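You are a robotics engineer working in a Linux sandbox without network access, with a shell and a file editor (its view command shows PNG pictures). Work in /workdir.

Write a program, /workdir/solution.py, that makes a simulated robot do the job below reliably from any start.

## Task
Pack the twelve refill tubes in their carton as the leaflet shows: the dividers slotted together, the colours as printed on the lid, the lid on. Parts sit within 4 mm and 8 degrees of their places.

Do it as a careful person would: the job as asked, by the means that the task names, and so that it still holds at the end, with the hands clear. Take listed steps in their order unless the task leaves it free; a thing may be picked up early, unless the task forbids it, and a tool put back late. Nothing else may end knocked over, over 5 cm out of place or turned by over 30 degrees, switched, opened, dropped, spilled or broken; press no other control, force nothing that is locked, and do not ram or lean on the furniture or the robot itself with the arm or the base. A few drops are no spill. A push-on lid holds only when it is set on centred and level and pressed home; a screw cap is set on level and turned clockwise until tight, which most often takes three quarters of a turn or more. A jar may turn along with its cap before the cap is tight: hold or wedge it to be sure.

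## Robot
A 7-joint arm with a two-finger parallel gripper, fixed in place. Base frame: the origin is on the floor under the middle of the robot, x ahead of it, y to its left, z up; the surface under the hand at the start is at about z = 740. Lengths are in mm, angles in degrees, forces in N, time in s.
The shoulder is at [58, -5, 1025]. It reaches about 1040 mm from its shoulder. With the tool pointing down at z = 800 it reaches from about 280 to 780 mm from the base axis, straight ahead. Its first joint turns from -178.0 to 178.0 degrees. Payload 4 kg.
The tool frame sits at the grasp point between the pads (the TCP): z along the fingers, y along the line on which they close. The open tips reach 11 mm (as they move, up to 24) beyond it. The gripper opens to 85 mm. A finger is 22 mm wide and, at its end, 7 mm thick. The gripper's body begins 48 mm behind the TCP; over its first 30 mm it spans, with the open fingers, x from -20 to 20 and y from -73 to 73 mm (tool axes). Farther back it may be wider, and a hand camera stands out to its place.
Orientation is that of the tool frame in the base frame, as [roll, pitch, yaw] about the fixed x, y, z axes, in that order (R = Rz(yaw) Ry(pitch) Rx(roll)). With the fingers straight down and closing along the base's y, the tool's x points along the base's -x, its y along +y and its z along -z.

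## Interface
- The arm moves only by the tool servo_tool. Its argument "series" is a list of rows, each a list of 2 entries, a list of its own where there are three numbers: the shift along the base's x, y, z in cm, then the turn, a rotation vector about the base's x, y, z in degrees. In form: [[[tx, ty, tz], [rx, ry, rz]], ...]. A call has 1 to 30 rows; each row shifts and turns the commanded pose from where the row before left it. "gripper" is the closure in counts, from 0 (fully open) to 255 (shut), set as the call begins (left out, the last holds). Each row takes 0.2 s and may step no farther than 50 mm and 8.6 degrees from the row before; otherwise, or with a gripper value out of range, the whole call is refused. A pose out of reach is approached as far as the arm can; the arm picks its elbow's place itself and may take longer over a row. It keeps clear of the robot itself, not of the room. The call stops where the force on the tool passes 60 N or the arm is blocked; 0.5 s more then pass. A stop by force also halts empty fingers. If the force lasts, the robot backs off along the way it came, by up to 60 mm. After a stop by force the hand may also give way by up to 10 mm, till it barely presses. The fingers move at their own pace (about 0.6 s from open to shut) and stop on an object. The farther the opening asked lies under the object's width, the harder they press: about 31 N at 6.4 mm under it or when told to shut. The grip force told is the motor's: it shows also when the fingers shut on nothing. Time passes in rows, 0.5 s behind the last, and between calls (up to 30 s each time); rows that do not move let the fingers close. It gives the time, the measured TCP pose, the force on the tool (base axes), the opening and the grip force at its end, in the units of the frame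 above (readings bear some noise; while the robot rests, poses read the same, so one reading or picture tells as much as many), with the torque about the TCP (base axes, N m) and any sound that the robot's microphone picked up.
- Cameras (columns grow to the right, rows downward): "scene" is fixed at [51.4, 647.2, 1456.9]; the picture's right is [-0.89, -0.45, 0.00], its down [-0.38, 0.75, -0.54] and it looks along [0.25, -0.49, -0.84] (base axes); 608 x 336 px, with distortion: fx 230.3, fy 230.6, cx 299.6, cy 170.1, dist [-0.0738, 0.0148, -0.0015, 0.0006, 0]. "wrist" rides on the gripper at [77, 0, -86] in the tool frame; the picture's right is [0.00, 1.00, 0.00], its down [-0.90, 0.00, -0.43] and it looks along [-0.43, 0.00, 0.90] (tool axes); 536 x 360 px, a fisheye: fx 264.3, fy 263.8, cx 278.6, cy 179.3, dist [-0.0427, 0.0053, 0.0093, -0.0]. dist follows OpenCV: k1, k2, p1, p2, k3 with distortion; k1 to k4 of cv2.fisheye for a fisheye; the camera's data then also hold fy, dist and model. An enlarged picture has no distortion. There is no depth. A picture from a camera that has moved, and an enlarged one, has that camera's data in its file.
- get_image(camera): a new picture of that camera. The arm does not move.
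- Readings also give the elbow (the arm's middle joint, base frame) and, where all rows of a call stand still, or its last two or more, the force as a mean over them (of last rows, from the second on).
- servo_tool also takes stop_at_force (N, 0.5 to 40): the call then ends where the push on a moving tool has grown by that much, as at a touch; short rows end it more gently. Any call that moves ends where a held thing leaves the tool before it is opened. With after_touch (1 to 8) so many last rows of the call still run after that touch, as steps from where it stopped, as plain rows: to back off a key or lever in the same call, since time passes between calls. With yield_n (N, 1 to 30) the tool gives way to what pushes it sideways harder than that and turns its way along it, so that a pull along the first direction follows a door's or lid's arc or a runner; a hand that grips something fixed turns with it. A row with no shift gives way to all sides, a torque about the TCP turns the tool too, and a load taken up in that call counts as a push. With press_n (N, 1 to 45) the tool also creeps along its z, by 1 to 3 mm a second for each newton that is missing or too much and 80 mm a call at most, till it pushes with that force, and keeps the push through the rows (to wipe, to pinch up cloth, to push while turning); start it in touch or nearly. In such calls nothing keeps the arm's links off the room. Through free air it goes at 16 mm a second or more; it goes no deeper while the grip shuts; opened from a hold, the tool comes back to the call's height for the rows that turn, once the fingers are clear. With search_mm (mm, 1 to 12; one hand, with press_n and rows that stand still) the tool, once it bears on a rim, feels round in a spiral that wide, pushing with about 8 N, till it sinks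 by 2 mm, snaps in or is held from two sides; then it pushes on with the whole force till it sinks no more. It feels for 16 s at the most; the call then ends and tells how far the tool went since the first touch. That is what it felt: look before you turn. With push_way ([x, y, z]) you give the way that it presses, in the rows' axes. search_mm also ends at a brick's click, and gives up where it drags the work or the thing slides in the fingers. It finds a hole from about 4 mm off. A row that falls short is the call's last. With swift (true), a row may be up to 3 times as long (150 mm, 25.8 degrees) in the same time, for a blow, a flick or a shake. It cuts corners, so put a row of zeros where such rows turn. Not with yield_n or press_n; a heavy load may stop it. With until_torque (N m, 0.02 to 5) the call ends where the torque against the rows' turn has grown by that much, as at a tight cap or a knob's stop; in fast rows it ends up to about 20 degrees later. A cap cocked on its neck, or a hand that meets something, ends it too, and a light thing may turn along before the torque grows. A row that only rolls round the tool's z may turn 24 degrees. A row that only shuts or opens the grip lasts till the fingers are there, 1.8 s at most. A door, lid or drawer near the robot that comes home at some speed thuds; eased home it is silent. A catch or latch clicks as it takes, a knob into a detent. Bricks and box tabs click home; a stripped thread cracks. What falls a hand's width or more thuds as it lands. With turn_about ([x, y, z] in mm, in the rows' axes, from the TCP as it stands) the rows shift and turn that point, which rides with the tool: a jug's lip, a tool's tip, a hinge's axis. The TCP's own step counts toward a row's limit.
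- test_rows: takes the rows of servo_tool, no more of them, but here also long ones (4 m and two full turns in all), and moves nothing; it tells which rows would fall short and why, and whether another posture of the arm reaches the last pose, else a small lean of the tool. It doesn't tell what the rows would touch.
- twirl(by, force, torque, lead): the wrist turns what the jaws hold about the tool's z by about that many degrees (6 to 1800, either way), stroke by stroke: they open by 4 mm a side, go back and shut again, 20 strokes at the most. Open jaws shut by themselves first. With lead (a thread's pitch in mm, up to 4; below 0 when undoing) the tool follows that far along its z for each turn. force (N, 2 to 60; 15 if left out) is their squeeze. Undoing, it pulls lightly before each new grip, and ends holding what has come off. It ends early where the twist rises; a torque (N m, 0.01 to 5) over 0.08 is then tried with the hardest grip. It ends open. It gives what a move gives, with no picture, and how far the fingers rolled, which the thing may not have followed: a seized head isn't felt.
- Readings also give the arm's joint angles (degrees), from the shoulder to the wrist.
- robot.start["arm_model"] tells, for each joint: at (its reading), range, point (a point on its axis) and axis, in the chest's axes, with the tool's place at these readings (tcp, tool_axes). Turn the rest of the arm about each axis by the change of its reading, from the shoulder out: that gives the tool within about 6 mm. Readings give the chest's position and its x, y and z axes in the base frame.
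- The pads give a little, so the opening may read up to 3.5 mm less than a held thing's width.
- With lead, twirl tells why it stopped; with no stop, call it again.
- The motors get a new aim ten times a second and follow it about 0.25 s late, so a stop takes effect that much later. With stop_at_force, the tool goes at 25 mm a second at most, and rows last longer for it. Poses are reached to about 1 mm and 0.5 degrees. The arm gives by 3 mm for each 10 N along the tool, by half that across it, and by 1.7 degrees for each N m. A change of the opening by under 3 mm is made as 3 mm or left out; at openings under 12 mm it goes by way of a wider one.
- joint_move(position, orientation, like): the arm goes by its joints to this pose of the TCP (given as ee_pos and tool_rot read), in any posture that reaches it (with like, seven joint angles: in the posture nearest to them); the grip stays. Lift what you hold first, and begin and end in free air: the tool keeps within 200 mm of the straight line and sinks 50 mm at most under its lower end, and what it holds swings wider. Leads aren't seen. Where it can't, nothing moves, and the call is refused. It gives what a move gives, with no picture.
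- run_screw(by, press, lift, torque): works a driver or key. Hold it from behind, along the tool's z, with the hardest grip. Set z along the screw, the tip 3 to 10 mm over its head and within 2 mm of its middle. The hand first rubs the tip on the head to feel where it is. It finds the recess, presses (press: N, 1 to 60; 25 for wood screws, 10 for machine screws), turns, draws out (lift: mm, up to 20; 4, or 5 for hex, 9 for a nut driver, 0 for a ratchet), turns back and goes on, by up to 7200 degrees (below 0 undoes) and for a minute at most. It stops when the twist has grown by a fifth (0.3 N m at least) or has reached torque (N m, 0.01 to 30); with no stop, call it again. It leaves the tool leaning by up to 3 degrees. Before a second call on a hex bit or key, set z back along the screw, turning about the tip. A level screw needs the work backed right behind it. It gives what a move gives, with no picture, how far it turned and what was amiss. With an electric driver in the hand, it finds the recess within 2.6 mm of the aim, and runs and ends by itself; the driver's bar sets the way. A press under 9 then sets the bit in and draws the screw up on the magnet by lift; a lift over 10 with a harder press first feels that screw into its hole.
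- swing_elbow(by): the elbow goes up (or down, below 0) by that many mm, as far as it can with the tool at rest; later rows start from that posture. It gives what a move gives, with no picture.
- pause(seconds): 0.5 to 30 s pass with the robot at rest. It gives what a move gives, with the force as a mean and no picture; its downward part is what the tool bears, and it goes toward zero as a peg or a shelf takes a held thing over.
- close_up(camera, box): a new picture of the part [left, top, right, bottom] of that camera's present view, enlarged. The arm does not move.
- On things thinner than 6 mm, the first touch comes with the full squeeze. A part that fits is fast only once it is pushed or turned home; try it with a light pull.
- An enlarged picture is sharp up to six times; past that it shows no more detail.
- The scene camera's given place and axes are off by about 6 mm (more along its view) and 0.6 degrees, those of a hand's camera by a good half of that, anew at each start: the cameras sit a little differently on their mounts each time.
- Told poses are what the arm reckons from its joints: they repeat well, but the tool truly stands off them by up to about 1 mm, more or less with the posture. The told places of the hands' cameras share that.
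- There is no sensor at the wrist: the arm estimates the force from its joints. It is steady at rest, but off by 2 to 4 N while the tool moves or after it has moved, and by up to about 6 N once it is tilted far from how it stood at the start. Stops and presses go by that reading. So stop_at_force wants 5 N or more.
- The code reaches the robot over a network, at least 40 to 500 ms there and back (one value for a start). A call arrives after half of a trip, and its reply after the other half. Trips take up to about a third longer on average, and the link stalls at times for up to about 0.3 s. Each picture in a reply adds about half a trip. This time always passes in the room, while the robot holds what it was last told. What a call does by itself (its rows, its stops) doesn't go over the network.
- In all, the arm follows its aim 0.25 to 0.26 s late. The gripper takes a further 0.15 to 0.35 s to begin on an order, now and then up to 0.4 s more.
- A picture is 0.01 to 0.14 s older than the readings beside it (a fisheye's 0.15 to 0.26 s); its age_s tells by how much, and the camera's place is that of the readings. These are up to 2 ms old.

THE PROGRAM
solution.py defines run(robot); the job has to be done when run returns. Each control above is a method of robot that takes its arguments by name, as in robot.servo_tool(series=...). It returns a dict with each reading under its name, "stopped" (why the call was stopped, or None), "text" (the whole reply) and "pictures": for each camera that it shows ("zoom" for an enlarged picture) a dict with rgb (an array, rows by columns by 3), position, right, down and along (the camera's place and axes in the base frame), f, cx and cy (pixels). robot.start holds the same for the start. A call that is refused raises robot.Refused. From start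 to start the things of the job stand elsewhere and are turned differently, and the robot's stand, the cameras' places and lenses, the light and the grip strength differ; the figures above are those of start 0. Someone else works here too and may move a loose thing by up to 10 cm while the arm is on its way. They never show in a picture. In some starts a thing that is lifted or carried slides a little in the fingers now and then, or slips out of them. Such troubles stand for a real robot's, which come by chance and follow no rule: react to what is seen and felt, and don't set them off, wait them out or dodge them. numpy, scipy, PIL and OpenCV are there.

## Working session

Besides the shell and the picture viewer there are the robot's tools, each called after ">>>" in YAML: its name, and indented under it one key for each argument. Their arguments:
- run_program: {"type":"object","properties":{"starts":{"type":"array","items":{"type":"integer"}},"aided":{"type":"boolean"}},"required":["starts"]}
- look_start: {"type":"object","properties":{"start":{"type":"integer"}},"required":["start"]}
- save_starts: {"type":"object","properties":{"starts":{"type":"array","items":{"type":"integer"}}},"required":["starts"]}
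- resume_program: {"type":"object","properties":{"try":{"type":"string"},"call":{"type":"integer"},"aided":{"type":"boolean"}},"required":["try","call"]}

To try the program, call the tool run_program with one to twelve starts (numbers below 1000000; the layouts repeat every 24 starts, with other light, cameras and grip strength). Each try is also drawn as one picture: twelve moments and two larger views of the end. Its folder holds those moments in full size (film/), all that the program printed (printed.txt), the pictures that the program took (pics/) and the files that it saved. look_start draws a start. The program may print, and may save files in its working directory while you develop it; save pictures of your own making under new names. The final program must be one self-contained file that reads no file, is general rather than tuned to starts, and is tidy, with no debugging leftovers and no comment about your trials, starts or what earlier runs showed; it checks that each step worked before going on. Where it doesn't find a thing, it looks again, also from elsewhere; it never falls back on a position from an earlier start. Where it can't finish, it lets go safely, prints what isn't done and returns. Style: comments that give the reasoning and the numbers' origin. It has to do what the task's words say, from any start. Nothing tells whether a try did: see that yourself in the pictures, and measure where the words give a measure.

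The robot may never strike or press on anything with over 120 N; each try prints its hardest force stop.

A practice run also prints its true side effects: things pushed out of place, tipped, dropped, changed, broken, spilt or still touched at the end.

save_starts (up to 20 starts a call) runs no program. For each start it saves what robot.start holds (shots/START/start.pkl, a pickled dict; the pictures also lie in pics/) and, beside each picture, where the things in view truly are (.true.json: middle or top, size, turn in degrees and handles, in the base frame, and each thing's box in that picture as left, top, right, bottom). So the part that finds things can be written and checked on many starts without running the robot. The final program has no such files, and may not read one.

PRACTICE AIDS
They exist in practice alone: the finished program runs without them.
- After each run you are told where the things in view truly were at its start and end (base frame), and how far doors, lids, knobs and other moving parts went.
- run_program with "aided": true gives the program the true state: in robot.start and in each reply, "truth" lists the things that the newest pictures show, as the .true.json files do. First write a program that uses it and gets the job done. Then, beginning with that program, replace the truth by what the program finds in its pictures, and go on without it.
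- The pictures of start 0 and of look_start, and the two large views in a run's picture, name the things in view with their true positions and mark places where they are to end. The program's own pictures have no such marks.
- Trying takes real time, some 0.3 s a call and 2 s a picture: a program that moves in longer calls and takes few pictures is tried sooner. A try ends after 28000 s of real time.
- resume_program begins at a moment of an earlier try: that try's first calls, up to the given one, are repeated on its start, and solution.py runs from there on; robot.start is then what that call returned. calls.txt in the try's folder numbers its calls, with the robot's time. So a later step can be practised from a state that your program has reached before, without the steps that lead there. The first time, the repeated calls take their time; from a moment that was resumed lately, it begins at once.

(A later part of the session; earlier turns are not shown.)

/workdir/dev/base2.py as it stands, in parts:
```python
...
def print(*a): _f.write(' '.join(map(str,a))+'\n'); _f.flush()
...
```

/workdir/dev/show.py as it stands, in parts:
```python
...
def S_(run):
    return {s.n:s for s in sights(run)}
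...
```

```bash
cd /workdir && cat src/i_parts.py
```

```text
# ---------------------------------------------------------------- grips

class Grip(Pose):
    """The tool's pose in a part's frame, with the openings at which it holds, comes near and lets go."""

    def __init__(self, pose, width, spread, release):
        super().__init__(pose.p, pose.R)
        self.width, self.spread, self.release = width, spread, release

    def at(self, pose):
        return Grip(pose, self.width, self.spread, self.release)

    def down_to(self, z):
        """Sunk till the hand's lowest corner is at this height of the part."""
        low = min(lowest(hand_boxes(opening), self) for opening in (self.width, self.spread))
        return self.at(self.shifted(UP * (z - low)))


def pinch(at, openings, lean, across=0.0, beyond=0.0):
    """A grip from above that closes along the part's y, with the fingertips `beyond` a point. The hand
    leans by `lean` about the line it closes on, and by `across` about its own x."""
    axes = hand_axes(0, lean) @ turn((across, 0, 0))
    return Grip(Pose(at + axes[:, 2] * (beyond - tip_reach(openings[0])), axes), *openings)


# ---------------------------------------------------------------- the things, as the job knows them

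def rectangle(half_length, half_width, z, step=4.0):
    corners = [(-half_length, -half_width, z), (half_length, -half_width, z),
               (half_length, half_width, z), (-half_length, half_width, z)]
    return np.vstack([line(corners[i - 1], corners[i], step) for i in range(4)])


def spun(pose, angle):
    return pose.nudged([0, 0, 0, 0, 0, angle])


def stands(pose):
    return pose.tilt < 10


def levelled(pose, axis):
    """Turned the short way till one of its axes is upright."""
    own = pose.R[:, axis] * np.sign(pose.R[2, axis])
    return Pose(pose.p, turn(unit(np.cross(own, UP)) * angle_between(own, UP)) @ pose.R)


class Thing:
    """`pose` is where it was last seen and `known` whether it is taken to be there still. In its own
    frame, `shape` is points on it and `body` a box round it."""
    pose = None
    known = packed = lost = False

    def __init__(self, bench):
        self.bench = bench

    def free(self, pose):
        return FLAT

    def match(self, sights, guess, free=None):
        """Fits it in the three nearest sights; gives what `fit` gives."""
        sights = sorted((s for s in sights if s.sees(guess(self.shape[::5])).mean() > 0.1),
                        key=lambda s: np.linalg.norm(s.pose.p - guess.p))[:3] or sights[:1]
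        # The first search spans 5 mm to each side, which is less than the way to any like edge.
        span = np.clip(5 * sights[0].focal[0] / np.linalg.norm(sights[0].pose.p - guess.p), 4, 10)
        pose, agree, visible = fit(sights, self.outline, guess, free or self.free(guess), (span, 4, 2))
        LOG('  fit', self.name, guess.local(pose.p), turn_of(guess.R.T @ pose.R), agree, visible, self.plausible(agree, visible))
        return pose, agree, visible

    def confirm(self, sights, guess, free=None):
        """The pose fitted from a guess; None if the sights do not bear it out."""
        pose, agree, visible = self.match(sights, guess, free)
        return pose if self.plausible(agree, visible) else None

    def has_left(self, sight):
        """Whether a picture from close by, which may show little of it, speaks against its pose."""
        pose, agree, visible = self.match([sight], self.pose)
        return visible.sum() >= 15 and (agree.sum() < 0.35 * visible.sum() or np.linalg.norm(pose.p - self.pose.p) > 4)

    def note(self, pose):
        """Takes a new pose, the same way round as before, or None for 'not there'."""
        self.known = pose is not None
        if pose:
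            self.pose = spun(pose, 180) if self.pose and pose.R[:, 0] @ self.pose.R[:, 0] < 0 else pose
            self.lost = False

    def now(self):
        return self.bench.carton.pose * self.place if self.packed else self.pose

    def corners(self, pose=None):
        return (pose or self.now())(box_corners(*self.body[0]))

    def covers(self, point):
        return self.pose is not None and bool((np.abs(self.pose.local(point)) < self.body[0, 1])[:2].all())


class Carton(Thing):
    name = "carton"
    outline = staticmethod(carton_outline)
    body = np.array([[CARTON * (-1, -1, 0), CARTON]])
    shape = np.vstack([rectangle(RIM[0] + d, RIM[1] + d, CARTON[2], 3) for d in (-1, 1.5)]
                      + [rectangle(*RIM, z, 6) for z in (58, 45, 30, 15)]
                      + [line((-130, v, FLOOR + DIVIDER_HEIGHT), (130, v, FLOOR + DIVIDER_HEIGHT)) for v in (-43, 43)])

    @staticmethod
    def plausible(agree, visible):
        """A side and an end fix it; a rim in front of a lit wall may not show."""
        sharp = agree >= np.maximum(7, 0.5 * visible)
        return agree.sum() >= max(25, 0.55 * visible.sum()) and sharp[:2].any() and sharp[2:].any()

    def search(self, sights, plan):
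        guess, score = search_carton(sights, plan, self.bench.table)
        LOG('search carton', guess, score)
        self.note(self.confirm(sights, guess) if score > 0.15 else None)


class Leaflet(Thing):
    shape = (sheet_of(LEAFLET[0] + 5, LEAFLET[1] / 2, 0, 12) + (0, LEAFLET[1] / 2, 0)) @ turn((90 - LEAFLET[2], 0, 0)).T
    body = np.array([[shape.min(0), shape.max(0)]])

    def search(self, sights, plan):
        bench = self.bench
        pose, score = search_leaflet(sights, plan, bench.table, bench.reach.polar(bench.carton.pose.p)[1])
        LOG('search leaflet', pose, score)
        self.note(pose if score > 0.5 else None)


class Rack(Thing):
    """Its frame is level with the tops of its dividers; it is found by them."""

    def __init__(self, bench, half_length, half_width):
        super().__init__(bench)
        self.body = np.array([[(-half_length, -half_width, -RACKED), (half_length, half_width, RACK_HEIGHT - RACKED)]])
        self.shape = np.vstack([sheet_of(half_length, half_width, RACK_HEIGHT - RACKED, 4),
                                rectangle(half_length, half_width, RACK_HEIGHT / 2 - RACKED)])

    def search(self, sights, plan):
        """Looks for all the dividers that are left in it at once, which tells them from any other line."""
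        bench = self.bench
        racked = [d for d in bench.dividers if d.rack is self and d.racked]
        half_length, slots = racked[0].half_length, np.array([d.slot for d in racked])
        others = [(thing.pose, thing.body[0, 1]) for thing in bench.dividers + [bench.carton, bench.lid]
                  if thing.known and not thing.packed and thing not in racked]
        yaws = np.arange(-90, 90, 200 / half_length) + (self.pose.yaw if self.pose else 0)
        guess, score = search_dividers(sights, plan, bench.table, half_length, slots - slots.mean(), yaws, others)
        LOG('search', racked[0].name, guess, score)
        for divider, slot in zip(racked, slots - slots.mean()):
            divider.note(divider.confirm(sights, guess.nudged([0, slot, 0, 0, 0, 0])) if score > 0.3 else None)


class Part(Thing):
    """A thing to be packed. `places` are where its kind goes, in the carton's frame; `drop` is how far short
    of such a place it may be let go and still be guided home; `lying` is its orientation when it has fallen."""
    place = None
    look_from = 10.0

    def turns(self, pose):
        """The turns about its own z that leave it the same."""
        return (0, 180)

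    def settled(self, grip):
        """The grip as it is once the fingers have closed."""
        return grip

    def approach(self, pose, grip):
        """The way from which the hand comes for the last 30 mm."""
        return UP

    def is_ready(self):
        return stands(self.pose)

    def sits(self, place):
        """Within 3 mm of the place, which leaves 1 mm of the task's 4 for the camera's error."""
        off = (self.bench.carton.pose * place).local(self.pose.p)
        return self.known and self.pose.tilt < 4 and np.linalg.norm(off * self.counts) < 3

    def search_fallen(self, sights):
        """Looks for it in the carton's free places, then in any pose, with all else left out of the pictures."""
        bench = self.bench
        taken = [part.place for part in bench.parts if part.packed and type(part) is type(self)]
        for place in self.places:
            if all(np.linalg.norm(place.p - other.p) > 5 or abs(place.R[:, 0] @ other.R[:, 0]) < 0.5 < 1 - self.counts[0]
                   for other in taken) and not self.known:
                self.note(self.confirm(sights, bench.carton.pose * place))
        if not self.known:
            alike = [thing.corners() for thing in self.lookalikes() if thing is not self and (thing.known or thing.packed)]
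            guess, score = hunt([sight.without(alike) for sight in sights[-3:]], self.probes(), self.lying,
                                (bench.table, bench.table + CARTON[2] + 15))
            LOG('hunt', self.name, guess, guess.tilt, score)
            pose = self.confirm(sights, guess, FREE) if score > 0.3 else None
            self.note(pose and self.at_rest(sights, pose))


class Divider(Part):
    """`slot` is its offset across its rack, and `racked` whether it is taken to stand there."""
    FACES, EDGES = (DIVIDER_THICKNESS, 17.0, 12.0), (DIVIDER_HEIGHT, 49.0, 46.0)
    drop, racked = 22.0, True
    lying = turn((90, 0, 0))
    counts = np.array([0, 1, 1])    # the walls fix its place lengthwise

    def __init__(self, bench, rack, half_length, slot):
        super().__init__(bench)
        self.rack, self.half_length, self.slot = rack, half_length, slot
        self.body = np.array([[(-half_length, -1.5, -DIVIDER_HEIGHT), (half_length, 1.5, 0)]])
        self.shape = np.vstack([rectangle(half_length, 1.5, z) for z in np.linspace(0, -DIVIDER_HEIGHT, 6)])
        top, crossings = FLOOR + DIVIDER_HEIGHT, PITCH * np.arange(-2, 3)
        if half_length == SHORT:
            self.name, self.places = "short divider", [Pose.flat(u, 0, top, 90) for u in crossings]
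            self.notches, self.holds = line((0, 0, -3), (0, 0, 3 - NOTCH), 2), (0, -20, 20)
        else:
            self.name, self.places, self.look_from = "long divider", [Pose.flat(0, 0, top, 0)], 60.0
            self.notches = np.vstack([line((u, 0, 3 - DIVIDER_HEIGHT), (u, 0, -3 - NOTCH), 2) for u in crossings])
            self.holds = PITCH * np.array([-0.5, 0.5, -1.5, 1.5])

    def outline(self, sight, pose):
        """In the carton the walls hide the ends."""
        if not stands(pose):
            return face_outline(self.half_length, pose)
        return divider_outline(self.half_length)[:2 if self.bench.carton.covers(pose.p) else 4]

    @staticmethod
    def plausible(agree, visible):
        return agree[:2].sum() >= max(12, 0.6 * visible[:2].sum()) and (agree[2:].sum() >= 3 or visible[2:].sum() < 5)

    def note(self, pose):
        super().note(pose)
        if pose:
            self.racked = stands(pose) and abs(pose.p[2] - self.bench.table - RACKED) < 3
        if pose and self.racked:
            if self.rack.pose and self.pose.R[:, 0] @ self.rack.pose.R[:, 0] < 0:
                self.pose = spun(self.pose, 180)
            self.rack.note(self.pose.nudged([0, -self.slot, 0, 0, 0, 0]))

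    def in_slot(self):
        return self.rack.pose.nudged([0, self.slot, 0, 0, 0, 0])

    def is_ready(self):
        return self.racked or stands(self.pose) and self.bench.carton.covers(self.pose.p)

    def search(self, sights, plan):
        if self.racked:
            self.rack.search(sights, plan)
        else:
            self.note(self.confirm(sights, self.in_slot()))

    def lookalikes(self):
        return self.bench.dividers + [self.bench.lid, self.bench.leaflet]

    def probes(self):
        x, z = self.half_length, DIVIDER_HEIGHT / 2
        inside, outside = (rectangle(x + d, z + d, 0, x / 5)[:, [0, 2, 1]] - UP * z for d in (-3, 3))
        return [("face", inside, 1.0), ("face", outside, -0.8)]

    def at_rest(self, sights, pose):
        """Flat if it nearly is, and turned so that the notches are where they show."""
        if abs(pose.R[2, 1]) > np.cos(np.radians(4)):
            pose = levelled(pose, 1)
        return min(pose, pose.nudged([0, 0, -DIVIDER_HEIGHT, 0, 180, 0]), key=lambda way: sum(
            sample(s.fields["light"], s.project(way(self.notches))).sum() for s in sights if s.sees(pose(self.shape)).all()))

    def grips(self, pose):
        """By the faces, as deep as the rack allows, for it may slide; the long one over a cell, between two
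        notches. One that leans is taken where it overhangs; one that lies, by its long edges."""
        if stands(pose):
            for x, lean, across in product(self.holds, range(-40, 41, 8), range(-9, 10, 3)):
                grip = pinch((x, 0, 0), self.FACES, lean, across).down_to(RACK_HEIGHT - RACKED + 0.5)
                yield 0.2 * abs(lean) + 4 * abs(across) + 0.15 * abs(x), grip
            return
        ends = (13 - self.half_length, self.half_length - 13)
        for x, depth, lean, across in product((0,) + ends, (22, 14), (0, -25, 25), (0, -10, 10, -20, 20)):
            grip = pinch((x, 0, -depth), (DIVIDER_THICKNESS, 17.0 + abs(across) / 2, 12.0), lean, across)
            yield 0.2 * abs(lean) + 0.3 * abs(across) + 22 - depth, grip
        face = Pose((0, 0, -DIVIDER_HEIGHT / 2), turn((-90, 0, 0)))
        for x, yaw, across in product(np.linspace(*ends, 5), (0, 180), (0, -15, 15)):
            grip = pinch((x, 0, 0), self.EDGES, 0, across, 1.5 + 20 * np.tan(np.radians(abs(across))))
            yield 0.5 * abs(across) + 4 * abs(x) / self.half_length, grip.at(spun(face, yaw) * grip)

    def settled(self, grip):
        """Held by the faces, it lines up with the pads, however they stood."""
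        if grip.width > DIVIDER_THICKNESS:
            return grip
        closing, normal = grip.R[:, 1] * np.sign(grip.R[1, 1]), np.array([0.0, 1.0, 0.0])
        axes = turn(unit(np.cross(closing, normal)) * angle_between(closing, normal)) @ grip.R
        tips = grip(UP * tip_reach(grip.width)) * (1, 0, 1)
        return grip.at(Pose(tips - axes[:, 2] * tip_reach(grip.width), axes))

    def approach(self, pose, grip):
        return pose.R[:, 2] if grip.width == DIVIDER_THICKNESS else -pose.R @ grip.R[:, 2]

    def rests(self):
        """Its slot; and, on the way there from lying flat, leaning at 45 degrees on a rack and past its corner."""
        slope, props = 45.0, []
        for rack, side, end in product(self.bench.racks, (0, 90, 180, 270), (-1, 1)):
            along, out = np.abs(rack.body[0, 1] @ turn((0, 0, side)))[:2]
            if rack.known and along > self.half_length / 2:
                x = end * max(along + 36 - self.half_length, 0)
                edge = spun(rack.pose, side).nudged([x, out, RACK_HEIGHT - RACKED, 90 - slope, 0, 0])
                props.append(edge.nudged([0, 1.5, DIVIDER_HEIGHT - RACK_HEIGHT / np.sin(np.radians(slope)), 0, 0, 0]))
        return [self.in_slot()], props


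class Tube(Part):
    drop = 34.0
    lying = turn((0, 90, 0))
    counts = np.ones(3)
    body = np.array([[(-TUBE_RADIUS, -TUBE_RADIUS, -TUBE_HEIGHT / 2), (TUBE_RADIUS, TUBE_RADIUS, TUBE_HEIGHT / 2)]])
    shape = np.vstack([ring(TUBE_RADIUS, 32) + UP * z for z in (30, 18, 6, -6, -18, -30)] + [ring(8, 8) + UP * 30])
    places = [Pose((dot[0], np.sign(dot[1]) * ROW, FLOOR + TUBE_HEIGHT / 2)) for dot in lid_dots()]

    def __init__(self, bench, colour):
        super().__init__(bench)
        self.colour, self.name = colour, colour + " tube"

    def free(self, pose):
        return UPRIGHT if stands(pose) else FLAT

    def outline(self, sight, pose):
        """In a cell only the cap shows."""
        return tube_outline(self.colour, sight, pose)[:1 if stands(pose) and self.bench.carton.covers(pose.p) else 3]

    @staticmethod
    def plausible(agree, visible):
        """Glare may hide the cap's edge, and another tube the foot."""
        return agree.sum() >= max(8, 0.5 * visible.sum()) and agree[0] >= 0.25 * visible[0]

    def search(self, sights, plan):
        """Brings all loose tubes of this colour up to date, as far as the sights show the plan's square."""
        bench = self.bench
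        tubes = [tube for tube in bench.loose(self.colour) if tube is not bench.held]
        # The lid's dots and a lying tube can look like a standing one.
        blinds = [bench.carton, bench.lid]
        lying = [tube.pose.p for tube in tubes if tube.known and not stands(tube.pose)]
        found = [self.confirm(sights, guess) for guess in search_tubes(sights, plan, bench.table, self.colour)
                 if not any(thing.known and thing.covers(guess.p) for thing in blinds)
                 and all(np.linalg.norm(guess.p - p) > 45 for p in lying)]
        found, unseen = [pose for pose in found if pose], []
        for tube in tubes:
            same = [pose for pose in found if tube.known and np.linalg.norm(pose.p - tube.pose.p) < 20]
            found = [pose for pose in found if pose not in same]
            if same:
                tube.note(same[0])
                continue
            if tube.known and plan.covers(tube.pose.p) and any(s.sees(tube.pose(tube.shape)).all() for s in sights):
                seen = tube.confirm(sights, tube.pose)
                tube.note(seen)
                if seen:
                    continue
            unseen.append(tube)
        # A tube more than expected is one that was lost, or else one that came here from out of sight.
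        for pose in found:
            if unseen:
                tube = min(unseen, key=lambda t: t.known * 1000 + (np.linalg.norm(t.pose.p - pose.p) if t.pose else 500))
                if not tube.known or np.linalg.norm(tube.pose.p - pose.p) < 130:
                    tube.note(pose)
                    unseen.remove(tube)

    def lookalikes(self):
        return [tube for tube in self.bench.tubes if tube.colour == self.colour] + [self.bench.lid, self.bench.leaflet]

    def probes(self):
        """The pale base tells its foot from its cap."""
        coloured = np.vstack([ring(12, 6) + UP * z for z in (-19, -4, 11, 26)])
        return [(self.colour, coloured, 1.0), ("base", ring(9, 6) - UP * 27, 0.3)]

    def at_rest(self, sights, pose):
        """Upright if it nearly is; else with its y level, so that the fingers close level too."""
        if stands(pose):
            return levelled(pose, 2)
        y = unit(np.cross(UP, pose.R[:, 2]) + 1e-6)
        return Pose(pose.p, np.column_stack([np.cross(y, pose.R[:, 2]), y, pose.R[:, 2]]))

    def turns(self, pose):
        return range(0, 360, 10) if stands(pose) else (0, 180)

    def grips(self, pose):
        """Deep, for it may slide by 23 mm; by the cap alone where there is no room for that. A lying one is
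        taken with the hand leaning toward its cap, so that it can be stood up with a lean the other way."""
        width = 2 * TUBE_RADIUS
        if stands(pose):
            for depth, lean in product((28, 18, 11, 6), range(0, 51, 10)):
                grip = pinch(UP * (TUBE_HEIGHT / 2 - depth), (width, 48.0 if depth > 11 else 37.0, 36.5), lean)
                yield 0.3 * lean + 28 - depth, grip
        else:
            for z, lean, spread in product((0, 12), range(-100, 101, 10), (48.0, 38.0)):
                yield 0.2 * abs(abs(lean) - 45) + 0.2 * z + 0.5 * (48 - spread), pinch(UP * z, (width, spread, 40.0), lean, 0, 6)

    def rests(self):
        """Standing on a free spot; and, on the way there, lying with the cap toward the robot."""
        spots = self.bench.free_spots(self)
        return ([Pose(spot + UP * TUBE_HEIGHT / 2) for spot in spots],
                [Pose(spot + UP * TUBE_RADIUS, turn((0, 0, self.bench.reach.polar(spot)[1] + by)) @ self.lying)
                 for spot, by in product(spots, (180, 135, -135))])


class Lid(Part):
    name = "lid"
    drop, look_from = 0.0, 25.0
    lying = np.eye(3)
    counts = np.ones(3)
    outline = staticmethod(lid_outline)
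    body = np.array([[(-LID[0], -LID[1], -LID[2]), (LID[0], LID[1], 0)]])
    shape = np.vstack([sheet_of(*LID[:2], 0, 8), rectangle(*LID[:2], -14), sheet_of(*BAR[:2], BAR[2], 4)])
    places = [Pose(UP * (CARTON[2] + 2.5))]
    colours = home = None

    @staticmethod
    def plausible(agree, visible):
        """Shifted by one dot it would match as well, but for the dots at one end."""
        shown = np.flatnonzero(visible >= 8)
        return agree.sum() >= max(30, 0.6 * visible.sum()) and (agree[shown] < 0.25 * visible[shown]).sum() < 2

    def search(self, sights, plan):
        guess, score = search_lid(sights, plan, self.bench.table + LID[2], np.arange(0, 180, 4))
        LOG('search lid', guess, score)
        self.note(self.confirm(sights, guess) if score > 0.4 else None)
        if self.known:
            self.home, self.colours = self.pose, self.colours or read_lid(sights, self.pose)
            self.known = self.colours is not None

    def is_ready(self):
        return True

    def lookalikes(self):
        return [tube for tube in self.bench.loose() if tube.known] + [self.bench.leaflet]

    def probes(self):
        return [("dot", np.vstack([dot + ring(8, 3) for dot in lid_dots()]), 1.0),
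                ("white", np.vstack([dot + ring(21, 8)[1::4] for dot in lid_dots()]), 0.5)]

    def at_rest(self, sights, pose):
        return pose if pose.R[2, 2] > 0 else pose.nudged([0, 0, 0, 180, 0, 0])

    def turns(self, pose):
        """Either way round only if the print reads the same both ways."""
        return (0, 180) if self.colours == self.colours[::-1] else (0,)

    def grips(self, pose):
        """Across the handle's bar, with the tips 2 mm over the lid."""
        for x, yaw, lean, across in product((0, -20, 20), {0, 180} - set(self.turns(pose)[1:]), range(-40, 41, 10), range(-35, 36, 7)):
            grip = pinch((x, 0, 0), (2 * BAR[1], 34.0, 30.0), lean, across).down_to(2.0)
            # Leaning across, the pads are to be centred on the bar, not their tips.
            off = grip.p[1] + grip.R[1, 2] * (BAR[2] - 5 - grip.p[2]) / grip.R[2, 2]
            yield 0.2 * abs(lean) + 0.6 * abs(across) + 0.2 * abs(x), grip.at(Pose.flat(0, 0, 0, yaw) * grip.shifted((0, -off, 0)))

    def rests(self):
        return [self.home], []
```

```bash
cd /workdir && cat src/k_job.py; cat dev/build.sh dev/rec.py dev/env.py dev/show.py dev/show2.py dev/slide.py dev/load.py; ls dev exp runs tmp
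```

```text
# ---------------------------------------------------------------- the job

def apart(a, b):
    """How far two poses differ, with a degree counted as 2 mm, as at a long part's end."""
    return float(np.linalg.norm(a.p - b.p) + 2 * np.linalg.norm(turn_of(a.R @ b.R.T)))


class Packer:
    # Overviews as (radius from the shoulder, azimuth from the carton): a near and a far ring, then the fringe.
    OVERVIEWS = ((340, 0), (340, 40), (540, 35), (540, 0), (540, -35), (340, -40))
    FRINGE = ((440, -20), (440, 20), (440, -65), (440, 60), (620, -35), (620, 30), (300, -75), (300, 70))

    def __init__(self, robot):
        self.robot, self.arm = robot, Arm(robot)
        self.reach = self.arm.reach
        self.bench = Bench(self.reach, TABLE)
        self.mount, self.mat = np.zeros(6), None
        self.held = self.grip = None

    # ---- moving

    def check_hold(self):
        """The fingers close up on a part that slips out."""
        part = self.held
        if part and not self.holds(part):
            part.pose, part.known = Pose.flat(*self.arm.tool.p[:2], part.pose.p[2], part.pose.yaw), False
            self.held = self.grip = None
            raise Trouble(f"the {part.name} slipped out of the fingers")

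    def holds(self, part):
        return max(part.width - 5, 1.2) < self.arm.opening < part.width + 5

    def travel(self, goal):
        """Up, across and down to the goal."""
        bench, arm = self.bench, self.arm
        for _ in range(3):
            start, end = (bench.lifted(tool, arm.opening, self.held, self.grip) for tool in (arm.tool, goal))
            poses = bench.way_across(arm, start, end, self.held, self.grip)
            if start.p[2] > arm.tool.p[2] + 1:
                poses = arm.way(arm.tool, start, 20.0, arc=False) + poses
            if end.p[2] > goal.p[2] + 1:
                poses += arm.way(end, goal, arc=False)
            arrived = arm.follow(poses)
            self.check_hold()
            arm.raise_elbow()
            if arrived:
                return
        raise Trouble("the arm did not get through: " + str(arm.last["stopped"] or "out of reach"))

    def lower(self, goal):
        """Lines up over the goal and feels its way down at 20 mm/s; gives how far above the goal it ended.
        8 N is clear of the 4 N by which the force reading strays."""
        arm = self.arm
        arm.straight(Pose((*goal.p[:2], arm.tool.p[2]), goal.R))
        self.check_hold()
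        arm.straight(goal, step=4.0, stop_at_force=8)
        self.check_hold()
        return arm.tool.p[2] - goal.p[2]

    def rise(self):
        arm = self.arm
        arm.straight(self.bench.lifted(arm.tool, arm.opening, self.held, self.grip), step=15.0)
        self.check_hold()

    def let_go(self, part):
        self.arm.grip(part.release)
        self.held = self.grip = None

    # ---- looking

    def look(self):
        picture = self.robot.get_image(camera="wrist")["pictures"]["wrist"]
        sight = Sight(picture, self.arm.tool, self.arm.opening, self.mat).remount(self.mount)
        self.mat = sight.mat
        return sight

    def past_load(self, sight):
        if self.held:
            sight.hide((self.arm.tool * self.grip.inverse())(box_corners(*self.held.body[0]) * 1.05))
        return sight

    def overview(self, radius, azimuth):
        """From 320 mm over the table. The camera looks 25 degrees back along the hand; the lean swings it outward."""
        azimuth = np.clip(azimuth, -110, 110)
        axes = hand_axes(azimuth, np.interp(radius, (340, 540), (8, 35)), azimuth)
        self.travel(Pose(self.reach.point(radius, azimuth, self.bench.table + 320), axes))
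        return self.past_load(self.look())

    def find(self, thing):
        """Looks from over the thing's last place, then from ever farther overviews, till it is seen."""
        bench = self.bench
        azimuth = self.reach.polar(bench.carton.pose.p)[1]
        spots = [(radius, azimuth + by) for radius, by in self.FRINGE + self.OVERVIEWS]
        if thing.pose:
            radius, toward = self.reach.polar(thing.pose.p)
            spots.sort(key=lambda spot: np.linalg.norm(self.reach.point(*spot, 0) - thing.pose.p))
            spots.insert(0, (np.clip(radius - 90, 320, 620), toward))
        sights = []
        for spot in spots:
            sights.append(self.overview(*spot))
            thing.search(sights[-4:], Plan(self.reach.point(spot[0] + 90, spot[1], 0), 320), bench)
            if thing.known:
                return
        raise Trouble(f"the {thing.name} was not found")

    def work_azimuth(self):
        """Which way the red and blue things on the mat lie in the scene camera's picture."""
        scene = Sight(self.robot.start["pictures"]["scene"])
        on_mat = cv2.blur(scene.fields["mat"], (25, 25)) > 0.3
        rows, columns = np.nonzero(on_mat & (np.maximum(scene.fields["red"], scene.fields["blue"]) > 0.7))
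        polar = map(self.reach.polar, scene.on_level(np.column_stack([columns, rows]), TABLE + TUBE_HEIGHT / 2))
        near = [azimuth for radius, azimuth in polar if 300 < radius < 950 and abs(azimuth) < 110]
        return float(np.percentile(near, 75) if len(near) > 20 else self.reach.polar(self.arm.tool.p)[1])

    def survey(self):
        """Finds the carton, calibrates the camera on it, and finds everything round it."""
        bench, carton = self.bench, self.bench.carton
        sights = []
        for azimuth in self.work_azimuth() + np.array([0, 35, -35, 70, -70, 105, -105]):
            sights.append(self.overview(430, azimuth))
            carton.search(sights, Plan(self.reach.point(600, azimuth, 0), 450, 2.5), bench)
            if carton.known:
                break
        else:
            raise Trouble("the carton was not found")
        radius, azimuth = self.reach.polar(carton.pose.p)
        sights += [self.overview(r, azimuth + by) for r, by in self.OVERVIEWS]
        middle = self.reach.point(600, azimuth, 0)
        bench.leaflet.search(sights, Plan(middle, 500, 4.0), bench)
        for yaw, lean, back in ((-80, 0, 30), (0, 20, 50), (80, 0, 30)):
            spot = self.reach.point(min(radius, 640) - back, azimuth, bench.table + 185)
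            self.travel(Pose(spot, hand_axes(azimuth + yaw, lean, azimuth)))
            sights.append(self.look())
        self.mount, carton.pose = calibrate(sights, carton.pose)
        bench.table = carton.pose.p[2]
        sights = [sight.remount(self.mount) for sight in sights]
        LOG('mount', self.mount, carton.pose, fit(sights, carton_outline, carton.pose)[1:])
        plan = Plan(middle, 600, 2.5)
        for thing in [bench.lid, bench.dividers[0], bench.dividers[-1]] + bench.tubes[::4]:
            thing.search(sights, plan, bench)
        if not bench.lid.known:
            self.find(bench.lid)

    # ---- taking and putting

    def choose(self, parts, place):
        """A part that can be brought to the place, and the grip for it."""
        bench = self.bench
        if not any(part.known for part in parts):
            self.find(parts[0])
        # Far parts are held askew, which the carton's middle leaves more room for than its ends.
        at_end = abs(place.p[0]) > 2.2 * PITCH
        for part in sorted((part for part in parts if part.known),
                           key=lambda part: self.reach.polar(part.pose.p)[0] * (1 if at_end else -1)):
            cost, grip = bench.plan(part, bench.carton.pose * place)
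            LOG('TAKE', part.name, part.pose, cost, grip and np.round(lean_and_yaw(grip.R)[0]))
            if grip:
                return part, grip
        raise Trouble(f"there is no way to take the {parts[0].name}")

    def take(self, parts, place):
        bench, arm = self.bench, self.arm
        for _ in range(4):
            part, grip = self.choose(parts, place)
            if abs(arm.opening - part.spread) > 3:
                arm.grip(part.spread)
            self.travel(bench.viewpoint(part, grip))
            sights, expected, around = [self.look()], part.pose, Plan(part.pose.p, 130)
            for colour in COLOURS:
                for tube in bench.loose(colour)[:1]:
                    tube.search(sights, around, bench)
            if not isinstance(part, Tube):
                part.note(part.confirm(sights, expected))
            if (part.known and apart(part.pose, expected) < 10
                    and bench.room(part.pose * grip, part.spread, bench.obstacles(part)) > 0):
                break
        else:
            raise Trouble(f"the {part.name} was not where it had been seen")
        early = self.lower(part.pose * grip)
        seen = part.confirm([self.look()], part.pose) if early < 3 else None
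        if not seen or apart(seen, part.pose) > 5:
            part.known = False
            raise Trouble(f"the {part.name} was not between the fingers")
        arm.grip(0)
        if not self.holds(part):
            part.known = False
            arm.grip(part.spread)
            raise Trouble(f"the fingers closed to {arm.opening:.0f} mm on the {part.name}")
        if isinstance(part, Tube):
            part.pose = spun(part.pose, bearing(np.cross(arm.tool.R[:, 1] @ part.pose.R, -UP)))
        self.held, self.grip = part, part.settled(part.pose.inverse() * arm.tool)
        self.rise()
        return part

    def aim(self, part, place):
        """Brings the held part over its place, and looks at both. Gives the place as the part is turned
        for it, and how far short of it the fingers have to let go."""
        bench, arm, carton = self.bench, self.arm, self.bench.carton
        for _ in range(4):
            if not carton.known:
                self.find(carton)
            cost, angle, short_of = bench.put(part, self.grip, carton.pose * place)
            LOG('PUT', part.name, cost, angle, short_of)
            if angle is None:
                raise Trouble(f"there is no way to put the {part.name} in as it is held")
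            above = bench.raised(carton.pose * spun(place, angle) * self.grip, part.width, part, self.grip)
            self.travel(self.beside(above) if part is bench.lid else above)
            sight, expected = self.look(), carton.pose
            believed = arm.tool * self.grip.inverse()
            LOG('HELD', self.robot.n, part.name, believed)
            if not isinstance(part, Divider):
                seen = part.confirm([sight], believed, FREE if part is bench.lid else [0, 1, 2, 4])
                if seen and (part is bench.lid or apart(seen, believed) > 8):
                    self.grip = seen.inverse() * arm.tool
            carton.note(carton.confirm([self.past_load(sight)], expected))
            if carton.known and apart(carton.pose, expected) < 8:
                return spun(place, angle), short_of
        raise Trouble("the carton was not where it had been seen")

    def beside(self, above):
        """The lid hides the carton under it: from 150 mm aside, and 50 mm on, the camera sees both sides and an end."""
        bench = self.bench
        ahead = unit(above.R[:, 0] * (1, 1, 0))
        spots = [above.shifted(bench.carton.pose.R[:, 1] * v + ahead * u + UP * 20) for v in (-150, 150) for u in (50, 30)]
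        return min(spots, key=lambda spot: self.bench.strain(spot) + self.reach.polar(spot.p)[0] / 100)

    def put(self, part, place):
        bench, arm, carton = self.bench, self.arm, self.bench.carton
        for _ in range(3):
            turned, short_of = self.aim(part, place)
            goal = carton.pose * turned * self.grip
            if part is bench.lid:
                self.travel(bench.raised(goal, part.width, part, self.grip))
            left = self.lower(goal.shifted(UP * (short_of - 1.5))) + short_of - 1.5
            LOG('left', left)
            if left < max(short_of + 2, 15):
                break
            self.rise()
        else:
            raise Trouble(f"the {part.name} met something {left:.0f} mm short of its place")
        if part is bench.lid:
            arm.straight(goal.shifted(-UP * 9), step=2.0, stop_at_force=25)
        self.let_go(part)
        part.packed, part.place = True, turned
        self.rise()
        sight = self.look()
        if part is not bench.lid:
            carton.note(carton.confirm([sight], carton.pose))
        seen = part.confirm([sight], carton.pose * turned, FREE if part is bench.lid else None)
        LOG('placed', seen and carton.pose.local(seen.p) - turned.p)

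    def put_back(self):
        """Sets a held part down where it was taken."""
        part = self.held
        if part:
            goal = part.pose * self.grip
            self.travel(self.bench.raised(goal, part.width, part, self.grip))
            self.lower(goal)
            self.let_go(part)

    def install(self, parts, place):
        """Brings one of these parts to the place, beginning afresh after a mishap."""
        for _ in range(5):
            try:
                self.put_back()
                self.put(self.take([part for part in parts if not part.packed], place), place)
                return
            except Trouble as trouble:
                print("Again:", trouble)
        raise Trouble(f"a {parts[0].name} could not be put in")

    def pack(self):
        """In the leaflet's order: short dividers, long divider, back row, front row, lid."""
        bench = self.bench
        self.survey()
        top = FLOOR + DIVIDER_HEIGHT
        for k in range(-2, 3):
            self.install(bench.dividers[:-1], Pose.flat(k * PITCH, 0, top, 90))
        self.install(bench.dividers[-1:], Pose.flat(0, 0, top, 0))
        cells = [(Pose((dot[0], np.sign(dot[1]) * ROW, FLOOR + TUBE_HEIGHT / 2)), colour)
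                 for dot, colour in zip(lid_dots(), bench.lid.colours)]
        away = bench.carton.pose.R[:, 1] @ (bench.carton.pose.p - self.reach.shoulder)
        for place, colour in sorted(cells, key=lambda cell: -away * cell[0].p[1]):
            self.install(bench.loose(colour), place)
        self.install([bench.lid], Pose.flat(0, 0, CARTON[2] + 2.5, 0))
        self.arm.straight(self.arm.tool.shifted(UP * 60))


def run(robot):
    packer = Packer(robot)
    try:
        packer.pack()
    except Trouble as trouble:
        print("Not done:", trouble)
cd /workdir && cat src/*.py dev/rec.py > solution.py && python3 -m py_compile solution.py && echo built

# ======== development only
import pickle as _pk, time as _tm
_f = open('log.txt', 'w')
def LOG(*a):
    with np.printoptions(precision=2, suppress=True, linewidth=200):
        _f.write(' '.join(('%.2f' % x if isinstance(x, float) and abs(x) < 1 else '%.1f' % x if isinstance(x, float) else 'P[%s|%s]' % (np.round(x.p, 1), np.round(turn_of(x.R), 1)) if isinstance(x, Pose) else str(x)) for x in a) + '\n'); _f.flush()
class Rec:
    def __init__(s, robot):
        s._r = robot; s.start = robot.start; s.Refused = robot.Refused; s.n = 0; s.last = robot.start
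        s.f = open('calls.pkl', 'wb'); _pk.dump((0, 'start', {}, dict(robot.start)), s.f); s.f.flush()
    def __getattr__(s, name):
        def call(**kw):
            s.n += 1
            r = getattr(s._r, name)(**kw)
            _pk.dump((s.n, name, kw, dict(r)), s.f); s.f.flush()
            if 'ee_pos' in r:
                extra = [l for l in r['text'].split('\n') if not l.startswith(('time_s', 'ee_pos', 'tool_rot', 'contact_f', 'ft_t', 'gripper_', 'joint', 'elbow', 'chest', 'mean force'))]
                LOG('  #%d' % s.n, name[:5], len(kw.get('series', [])), ' '.join('%s=%s' % (k[:4], v) for k, v in kw.items() if k != 'series'), 't%.0f' % r['time_s'], *r['ee_pos'], '|', *[int(x) for x in r['tool_rot']], 'F', *[int(x) for x in r['contact_force']], 'w', r['gripper_width'], 'g%d' % r['gripper_force'], 'q', *[int(q) for q in r['joint angles']], ' | '.join(e[:110] for e in extra))
            else:
                LOG('  #%d' % s.n, name, kw.get('camera', ''))
            return r
        return call
_run = run
def run(robot):
    import builtins, traceback
    def _p(*a): LOG('PRINT', *a); builtins.print(*a)
    globals()['print'] = _p
    t = _tm.time()
    try: _run(Rec(robot))
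    except Exception: LOG(traceback.format_exc()); raise
    finally: LOG('real', _tm.time() - t, 'cpu', _tm.process_time())
import glob
from load import *
from sheet import sheet
for _f in sorted(glob.glob('/workdir/src/*.py')): exec(compile(open(_f).read(),_f,'exec'))
def LOG(*a): print(*a)
def tool_of(last): return Pose(last['ee_pos'],Rotation.from_euler('xyz',last['tool_rot'],degrees=True).as_matrix())
def sights(run):
    out=[]
    for n,P,last,T in pics(run):
        if P.get('model')!='fisheye': continue
        t=tool_of(last)
        s=Sight(P,t,last['gripper_width']); s.n=n; s.truth=T; out.append(s)
    return out
def bgr(s): return s.rgb[...,::-1].copy()
def dots(im,px,c=(0,255,255),k=1):
    for p in np.reshape(px,(-1,2)): cv2.circle(im,tuple(((p+.5)*k*16-8).astype(int).tolist()),12,c,-1,cv2.LINE_AA,4)
    return im
def paint(s):
    F=s.fields; o=np.zeros((s.height,s.width,3),np.float32)
    for k,c in dict(red=(0,0,255),blue=(255,60,0),yellow=(0,255,255),card=(40,90,140),mat=(0,90,0),white=(255,255,255)).items(): o+=F[k][...,None]*c
    return np.clip(o*(0.25+.75*s.clear[...,None])+(1-s.clear[...,None])*(60,0,60),0,255).astype(np.uint8)
SET=(0,1,4,5,10,14,15,17,22,23)
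from env import *
def S_(run):
    return {s.n:s for s in sights(run)}
def lab(s):
    im=bgr(s); cv2.putText(im,str(s.n),(4,16),0,.6,(0,255,255),2); return im
if __name__=='__main__':
    D=S_(sys.argv[1]); 
    if len(sys.argv)==2: print(list(D))
    else: sheet([lab(D[int(n)]) for n in sys.argv[2:]],cols=3 if len(sys.argv)!=6 else 2)
from show import *
# show2.py RUN:n,n RUN:n ...
ims=[]
for a in sys.argv[1:]:
    r,ns=a.split(':'); D=S_(r)
    ims+=[lab(D[int(n)]) for n in ns.split(',')]
sheet(ims,cols=3 if len(ims)!=4 else 2)
from env import *
import re
for run in sys.argv[1:]:
    C={n:r for n,_,_,r in calls(run)}
    out=[]
    for l in open(f'/workdir/runs/{run}/log.txt'):
        m=re.match(r'HELD (\d+) (.*) P\[\[(.*)\]\|\[(.*)\]\]',l)
        if not m: continue
        n=int(m[1]); p=np.array(m[3].split(),float); R=turn(np.array(m[4].split(),float))
        name=m[2]; P=Pose(p,R)
        c=P((0,0,-20)) if 'divider' in name else p
        T=[t for t in C[n].get('truth',[]) if name.split()[0] in t['name'] and 'holder' not in t['name']]
        if not T: out.append(f'{n}:{name[:5]} -'); continue
        t=min(T,key=lambda t:np.linalg.norm(np.array(t['centre'])-c))
        d=(np.array(t['centre'])-c)@R
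        if np.linalg.norm(d)>40: out.append(f'{n}:{name[:5]} -'); continue
        out.append(f"{n}:{name[:5]} {np.round(d).astype(int).tolist()} t{t['tilt']}")
    print(run,' | '.join(out).replace(', ',','))
import pickle,numpy as np,cv2,sys,os
np.set_printoptions(precision=2,suppress=True,linewidth=200)
def calls(run):
    out=[]
    with open(f'/workdir/runs/{run}/calls.pkl','rb') as f:
        while True:
            try: out.append(pickle.load(f))
            except EOFError: break
    return out
def pics(run):
    """(call number, picture, last reading, truth)"""
    out=[];last=None
    for n,name,kw,r in calls(run):
        if 'ee_pos' in r: last=r
        if n>0:
            for c,P in (r.get('pictures') or {}).items(): out.append((n,P,last,r.get('truth')))
    return out
dev:
base0.py
base1.py
base2.py
build.sh
calib0.py
cam0.py
env.py
load.py
meas.py
meas2.py
meas3.py
mont.py
orth.py
rec.py
sheet.py
show.py
show2.py
slide.py
survey_run.py
t1.py
t2.py
t3.py
t4.py
t5.py
t6.py
t7.py
t8.py

exp:
lift.py

runs:
002_start1
004_start19
005_start19
006_start18
007_start18
008_start18
009_start18
010_start0
010_start1
010_start10
010_start14
010_start15
010_start17
010_start22
010_start23
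010_start4
010_start5
011_start18
011_start5
012_start18
012_start5
013_start0
013_start23
013_start5
014_start0
014_start1
014_start22
014_start23
014_start4
014_start5
015_start0
015_start18
015_start5

tmp:
a.png
b.png
lid18.npy
m0.png
m1.png
p18.npy
```

View /workdir/start0/pics/000_scene.png

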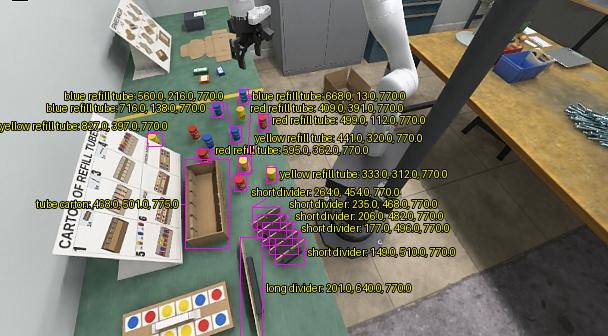

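```bash
cd /workdir && grep -v '^  #' runs/014_start0/log.txt | grep -v '^  fit' | head -60; sed -n 1,40p runs/014_start0/log.txt | cut -c1-220; nproc
```

```text
way fault [2.0, 4.0, 4.0, 4.0, 4.0]
search carton P[[463.6 499.9 740. ]|[  0.    0.  132.5]] 0.41
search leaflet P[[560.5 543.  740. ]|[  0.    0.  -44.9]] 0.88
mount [ 2.   -0.64 -3.7   0.01  0.29  0.11] P[[467.7 500.5 739.7]|[  0.    0.  133.4]] (array([346, 338, 191, 182]), array([366, 350, 197, 184]))
search lid P[[319.  807.  766.7]|[ 0.  0. 48.]] 0.90
search short divider P[[206.5 482.  789.7]|[ 0.  0. 64.]] 0.63
search long divider P[[201.5 637.  789.7]|[  0.    0.  135.9]] 0.70
TAKE short divider P[[148.2 510.4 789.7]|[ 0.   0.  64.1]] 0.00 [0. 0. 0.]
PUT short divider 0.00 180 0.00
HELD 31 short divider P[[528.7 435.9 867.9]|[ 0.  -0.  43.5]]
left 0.20
placed [0.54 2.85 0.  ]
TAKE short divider P[[177.  496.3 789.7]|[ 0.   0.  64.1]] 0.00 [0. 0. 0.]
PUT short divider 0.00 180 0.00
HELD 46 short divider P[[497.4 466.5 868. ]|[-0.  -0.2 42.7]]
left 0.20
placed [0.33 3.1  0.  ]
TAKE short divider P[[205.5 482.  789.7]|[ 0.   0.  64.1]] 0.00 [0. 0. 0.]
PUT short divider 0.00 180 0.00
HELD 61 short divider P[[466.9 498.9 867.3]|[-0.1 -0.  43.2]]
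left -0.10
placed [0.16 2.82 0.  ]
TAKE short divider P[[234.9 468.4 789.7]|[ 0.  0. 64.]] 0.00 [0. 0. 0.]
PUT short divider 0.00 180 0.00
HELD 76 short divider P[[437.7 530.5 867.3]|[ 0.1 -0.3 42.7]]
left -0.20
placed [0.11 2.77 0.  ]
TAKE short divider P[[263.8 454.5 789.7]|[ 0.   0.  63.9]] 0.00 [0. 0. 0.]
PUT short divider 0.00 180 0.00
HELD 91 short divider P[[407.9 563.  866.7]|[-0.4 -0.5 42.7]]
left 0.00
placed [0.17 3.19 0.  ]
TAKE long divider P[[201.1 639.8 789.7]|[  0.   0. 135.]] 3.7 [0. 0. 0.]
PUT long divider 0.34 0 0.00
HELD 106 long divider P[[467.5 499.4 868. ]|[ -0.3  -0.3 132.7]]
left -0.10
placed [ 0.97 -0.37  0.  ]
TAKE red tube P[[499.6 111.7 769.7]|[0. 0. 0.]] 6.3 [0. 0. 0.]
PUT red tube 6.3 190 12.0
HELD 121 red tube P[[559.2 435.5 857.7]|[  0.3   0.  -36.8]]
left 11.0
placed [ 0.93 -1.16  0.  ]
TAKE blue tube P[[717.2 138.  769.7]|[0. 0. 0.]] 0.02 [0. 0. 0.]
search carton P[[470.3 501.6 739.7]|[  0.   0. 135.]] 0.51
PUT blue tube 2.5 270 5.0
HELD 138 blue tube P[[531.8 468.9 857.9]|[ 0.1 -0.3 43.6]]
left 3.9
placed [0.61 1.8  0.  ]
TAKE yellow tube P[[828.5 396.8 769.7]|[0. 0. 0.]] 10.6 [ -0. -30.   0.]
PRINT Again: the yellow tube slipped out of the fingers
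TAKE yellow tube P[[607.1 112.3 769.7]|[0. 0. 0.]] 2.5 [0. 0. 0.]
PUT yellow tube 3.0 280 6.0
HELD 161 yellow tube P[[500.2 500.3 856.4]|[ 0.4 -0.  53.6]]
left 14.2
placed [ 0.15 -2.22  0.  ]
TAKE yellow tube P[[333.6 312.3 769.7]|[0. 0. 0.]] 2.5 [0. 0. 0.]
PUT yellow tube 2.5 280 5.0
HELD 176 yellow tube P[[469.9 533.1 857.6]|[ 0.1  0.3 53.4]]
left 16.5
PUT yellow tube 2.6 230 5.0
way fault [2.0, 4.0, 4.0, 4.0, 4.0]
  #1 servo 25  t6 427.8 221.6 1061.0 | 179 -20 31 F 2 0 -2 w 85.1 g0 q 1 4 -31 103 3 52 -2 
  #2 get_image wrist
search carton P[[463.6 499.9 740. ]|[  0.    0.  132.5]] 0.41
  fit carton [ 0.72 -1.6   0.  ] [0.   0.   0.98] [34 43 24 24] [43 43 24 24] True
  #3 servo 7  t9 273.2 264.7 1059.5 | -179 -7 51 F 4 0 1 w 85.1 g0 q 10 0 -39 104 0 67 1 
  #4 get_image wrist
  #5 servo 8  t12 53.0 340.5 1059.9 | 179 -8 91 F 1 1 0 w 85.1 g0 q 32 0 -58 104 1 67 0 
  #6 get_image wrist
  #7 servo 8  t14 96.8 538.1 1059.4 | -179 -34 86 F 2 0 0 w 85.1 g0 q 45 16 -50 101 27 35 -23 
  #8 get_image wrist
  #9 servo 11  t18 398.9 420.8 1060.6 | 179 -35 51 F 1 -1 -1 w 85.1 g0 q 17 14 -40 102 21 33 -18 
  #10 get_image wrist
  #11 servo 11  t21 578.7 149.8 1059.9 | -179 -35 15 F 1 2 -1 w 85.1 g0 q -6 11 -27 102 12 31 -10 
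  #12 get_image wrist
  #13 servo 8  t23 393.3 65.5 1059.6 | 179 -7 11 F 2 0 -1 w 85.1 g0 q -14 0 -25 104 0 67 0 
  #14 get_image wrist
search leaflet P[[560.5 543.  740. ]|[  0.    0.  -44.9]] 0.88
  #15 servo 13  t27 442.4 475.4 925.6 | 179 0 -28 F 1 0 0 w 85.1 g0 q 43 48 -18 57 14 76 -87 
  #16 get_image wrist
  #17 servo 16  t32 430.3 457.7 926.1 | -179 -20 51 F 1 0 0 w 85.1 g0 q 27 36 -38 90 35 43 -27 
  #18 get_image wrist
  #19 servo 16  t36 442.6 474.8 924.0 | 179 0 131 F 1 1 -1 w 85.1 g0 q 30 56 -55 57 43 84 56 
  #20 swing 0 by=300 t38 442.7 474.9 924.4 | -179 0 130 F 2 0 -1 w 85.1 g0 q 42 48 -21 57 16 76 70 out of reach, approached as far as the arm can: row 1
  #21 get_image wrist
mount [ 2.   -0.64 -3.7   0.01  0.29  0.11] P[[467.7 500.5 739.7]|[  0.    0.  133.4]] (array([346, 338, 191, 182]), array([366, 350, 197, 184]))
search lid P[[319.  807.  766.7]|[ 0.  0. 48.]] 0.90
  fit lid [-1.22 -0.35  0.  ] [ 0.    0.   -0.67] [36 36 17 17 31 29 36 36 36 36 36 24] [36 36 36 36 36 29 36 36 36 36 36 24] True
search short divider P[[206.5 482.  789.7]|[ 0.  0. 64.]] 0.63
  fit short divider [0.36 0.42 0.  ] [ 0.    0.   -0.06] [28 42 10 15] [28 42 10 15] True
  fit short divider [0.22 0.43 0.  ] [ 0.    0.   -0.01] [30 42 10 11] [30 42 10 11] True
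  fit short divider [-0.46  0.8   0.  ] [0.   0.   0.09] [28 15 10  5] [28 15 10  5] True
  fit short divider [-0.08  0.76  0.  ] [0.   0.   0.07] [35 28 14 10] [35 28 15 10] True
  fit short divider [-0.05  0.78  0.  ] [0.   0.   0.08] [42 42 15 15] [42 42 15 15] True
search long divider P[[201.5 637.  789.7]|[  0.    0.  135.9]] 0.70
  fit long divider [ 2.21 -1.76  0.  ] [ 0.    0.   -0.88] [90 80 15 10] [90 80 15 10] True
  fit red tube [0.01 1.26 0.  ] [0. 0. 0.] [59 47 41] [59 49 42] True
  fit red tube [ 0.6  -0.29  0.  ] [0. 0. 0.] [47 44 39] [47 47 42] True
  fit red tube [0.68 0.51 0.  ] [0. 0. 0.] [57 51 41] [57 51 42] True
  fit red tube [-1.14 -0.69  0.  ] [0. 0. 0.] [40 34 38] [40 51 42] True
2
```

```bash
cd /workdir && cat exp/lift.py; for r in 015_start0 015_start5 015_start18; do grep -v '^  #' runs/$r/log.txt | cut -c1-150 | head -12; done; cd dev; python3 - <<'E'
from show import *
for r in ('015_start0','015_start5','015_start18'):
    D=S_(r); print(r,len(D),list(D)[:20])
E
```

```text
def run(robot):
    arm = Arm(robot)
    T = robot.start['truth']
    def look():
        return robot.get_image(camera='wrist')['truth']
    tubes = [np.array(t['centre']) for t in T if 'refill tube' in t['name']]
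    def free(c): return min(np.linalg.norm(np.array(t['centre'])[:2]-c[:2]) for t in T if np.linalg.norm(np.array(t['centre'])-c)>1)
    tubes = sorted([c for c in tubes if 400 < arm.reach.polar(c)[0] < 680], key=lambda c: -free(c))
    c = tubes.pop(0)
    for i in range(36):
        depth = 40
        r, a = arm.reach.polar(c)
        tool = Pose(c) * pinch((0, 0, 30 - depth), 32, a, 0)
        up = tool.shifted(UP * 110)
        arm.grip(46)
        if np.linalg.norm(arm.tool.p - tool.p) > 30:
            arm.follow(arm.way(arm.tool, up)); arm.straight(tool, step=15.0)
        else:
            arm.straight(tool)
        arm.grip(0)
        ok = arm.straight(up, step=15.0)
        ok = ok and arm.follow(arm.way(up, Pose(arm.reach.point(r - 40, a + 15, up.p[2]), up.R)) + arm.way(Pose(arm.reach.point(r - 40, a + 15, up.p[2]), up.R), up))
        tr = [t for t in look() if 'refill tube' in t['name']]
        b = arm.tool.p + c - tool.p
        t = min(tr, key=lambda t: np.linalg.norm(np.array(t['centre']) - b))
        d = (np.array(t['centre']) - b) @ tool.R
        LOG('LIFT', i, ok, arm.opening, d, t['tilt'])
        if arm.opening < 20:
            if not tubes: return
            arm.straight(Pose((*arm.tool.p[:2], up.p[2]), arm.tool.R))
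            c = tubes.pop(0)
            continue
        arm.straight(tool.shifted(UP * (d[2] + 8)), step=20.0)
        arm.straight(tool.shifted(UP * (d[2] - 1)), step=4.0, stop_at_force=8)
        arm.grip(46)
        if np.linalg.norm(d) > 2 or i % 4 == 3:
            tr = [t for t in look() if 'refill tube' in t['name']]
            t = min(tr, key=lambda t: np.linalg.norm(np.array(t['centre']) - c))
            c = np.array(t['centre'])
LIFT 0 True 31.2 [ 0.39 -0.22 10.14] 0
LIFT 1 True 31.2 [0.86 0.34 0.84] 0
LIFT 2 True 30.8 [ 0.44  0.06 -0.46] 0
LIFT 3 True 31.2 [ 0.06 -0.44 -0.36] 0
LIFT 4 True 30.8 [0.   0.   0.04] 0
LIFT 5 True 31.2 [ 2.72 -0.45  7.34] 1
LIFT 6 True 31.2 [ 0.28 -0.77 -0.16] 0
LIFT 7 True 31.2 [0.69 0.23 0.14] 0
LIFT 8 True 31.2 [ 0.25 -0.19 -0.46] 0
LIFT 9 True 30.8 [-0.03  0.58  0.34] 1
LIFT 10 True 31.5 [-1.06  0.49 22.24] 0
LIFT 11 True 31.2 [-0.14  0.03 -0.56] 0
LIFT 0 True 31.4 [-1.09  0.25  0.44] 0
LIFT 1 True 31.4 [-1.14  0.38 -0.06] 1
LIFT 2 True 31.4 [-1.76  0.22 -1.16] 0
LIFT 3 False 0.00 [ 0.33 -0.25 67.84] 0
LIFT 4 True 31.4 [-1.28  0.36 -0.46] 0
LIFT 5 True 31.7 [ 0.74 -0.52 23.04] 0
LIFT 6 True 30.7 [ 0.95 -0.97  0.54] 1
LIFT 7 True 30.7 [ 1.47 -0.23 -0.06] 0
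LIFT 8 True 31.4 [ 1.48 -0.01  0.14] 0
LIFT 9 True 31.4 [ 0.88 -0.48 -0.46] 1
LIFT 10 True 30.7 [ 2.03 -0.88  0.84] 0
LIFT 11 True 30.7 [ 0.47 -0.6   0.04] 0
LIFT 0 True 31.4 [-0.1   0.49  1.04] 1
LIFT 1 True 31.4 [-0.94 -0.77 -0.26] 1
LIFT 2 True 31.4 [-0.12 -0.29  3.84] 0
LIFT 3 True 31.4 [ 0.13  0.15 -0.46] 0
LIFT 4 True 31.4 [ 0.16 -0.27 -1.96] 1
LIFT 5 True 31.4 [ 0.84  0.19 -1.36] 0
LIFT 6 True 31.4 [ 1.28 -0.06 -1.26] 0
LIFT 7 True 31.4 [ 1.73 -0.46 -0.16] 0
LIFT 8 True 31.4 [-0.04 -0.5   0.14] 0
LIFT 9 True 31.4 [-0.01  0.14 -0.06] 0
LIFT 10 True 30.7 [-1.09  0.43 -1.66] 1
LIFT 11 True 30.7 [ 1.04 -0.79 -1.26] 0
015_start0 52 [7, 11, 17, 26, 35, 39, 45, 54, 58, 64, 73, 77, 83, 92, 101, 105, 111, 115, 121, 130]
015_start5 51 [7, 16, 25, 29, 34, 42, 51, 55, 61, 70, 74, 80, 89, 98, 102, 108, 112, 118, 127, 136]
015_start18 51 [7, 16, 25, 29, 35, 39, 45, 54, 63, 72, 76, 82, 91, 100, 104, 110, 114, 120, 129, 138]
```

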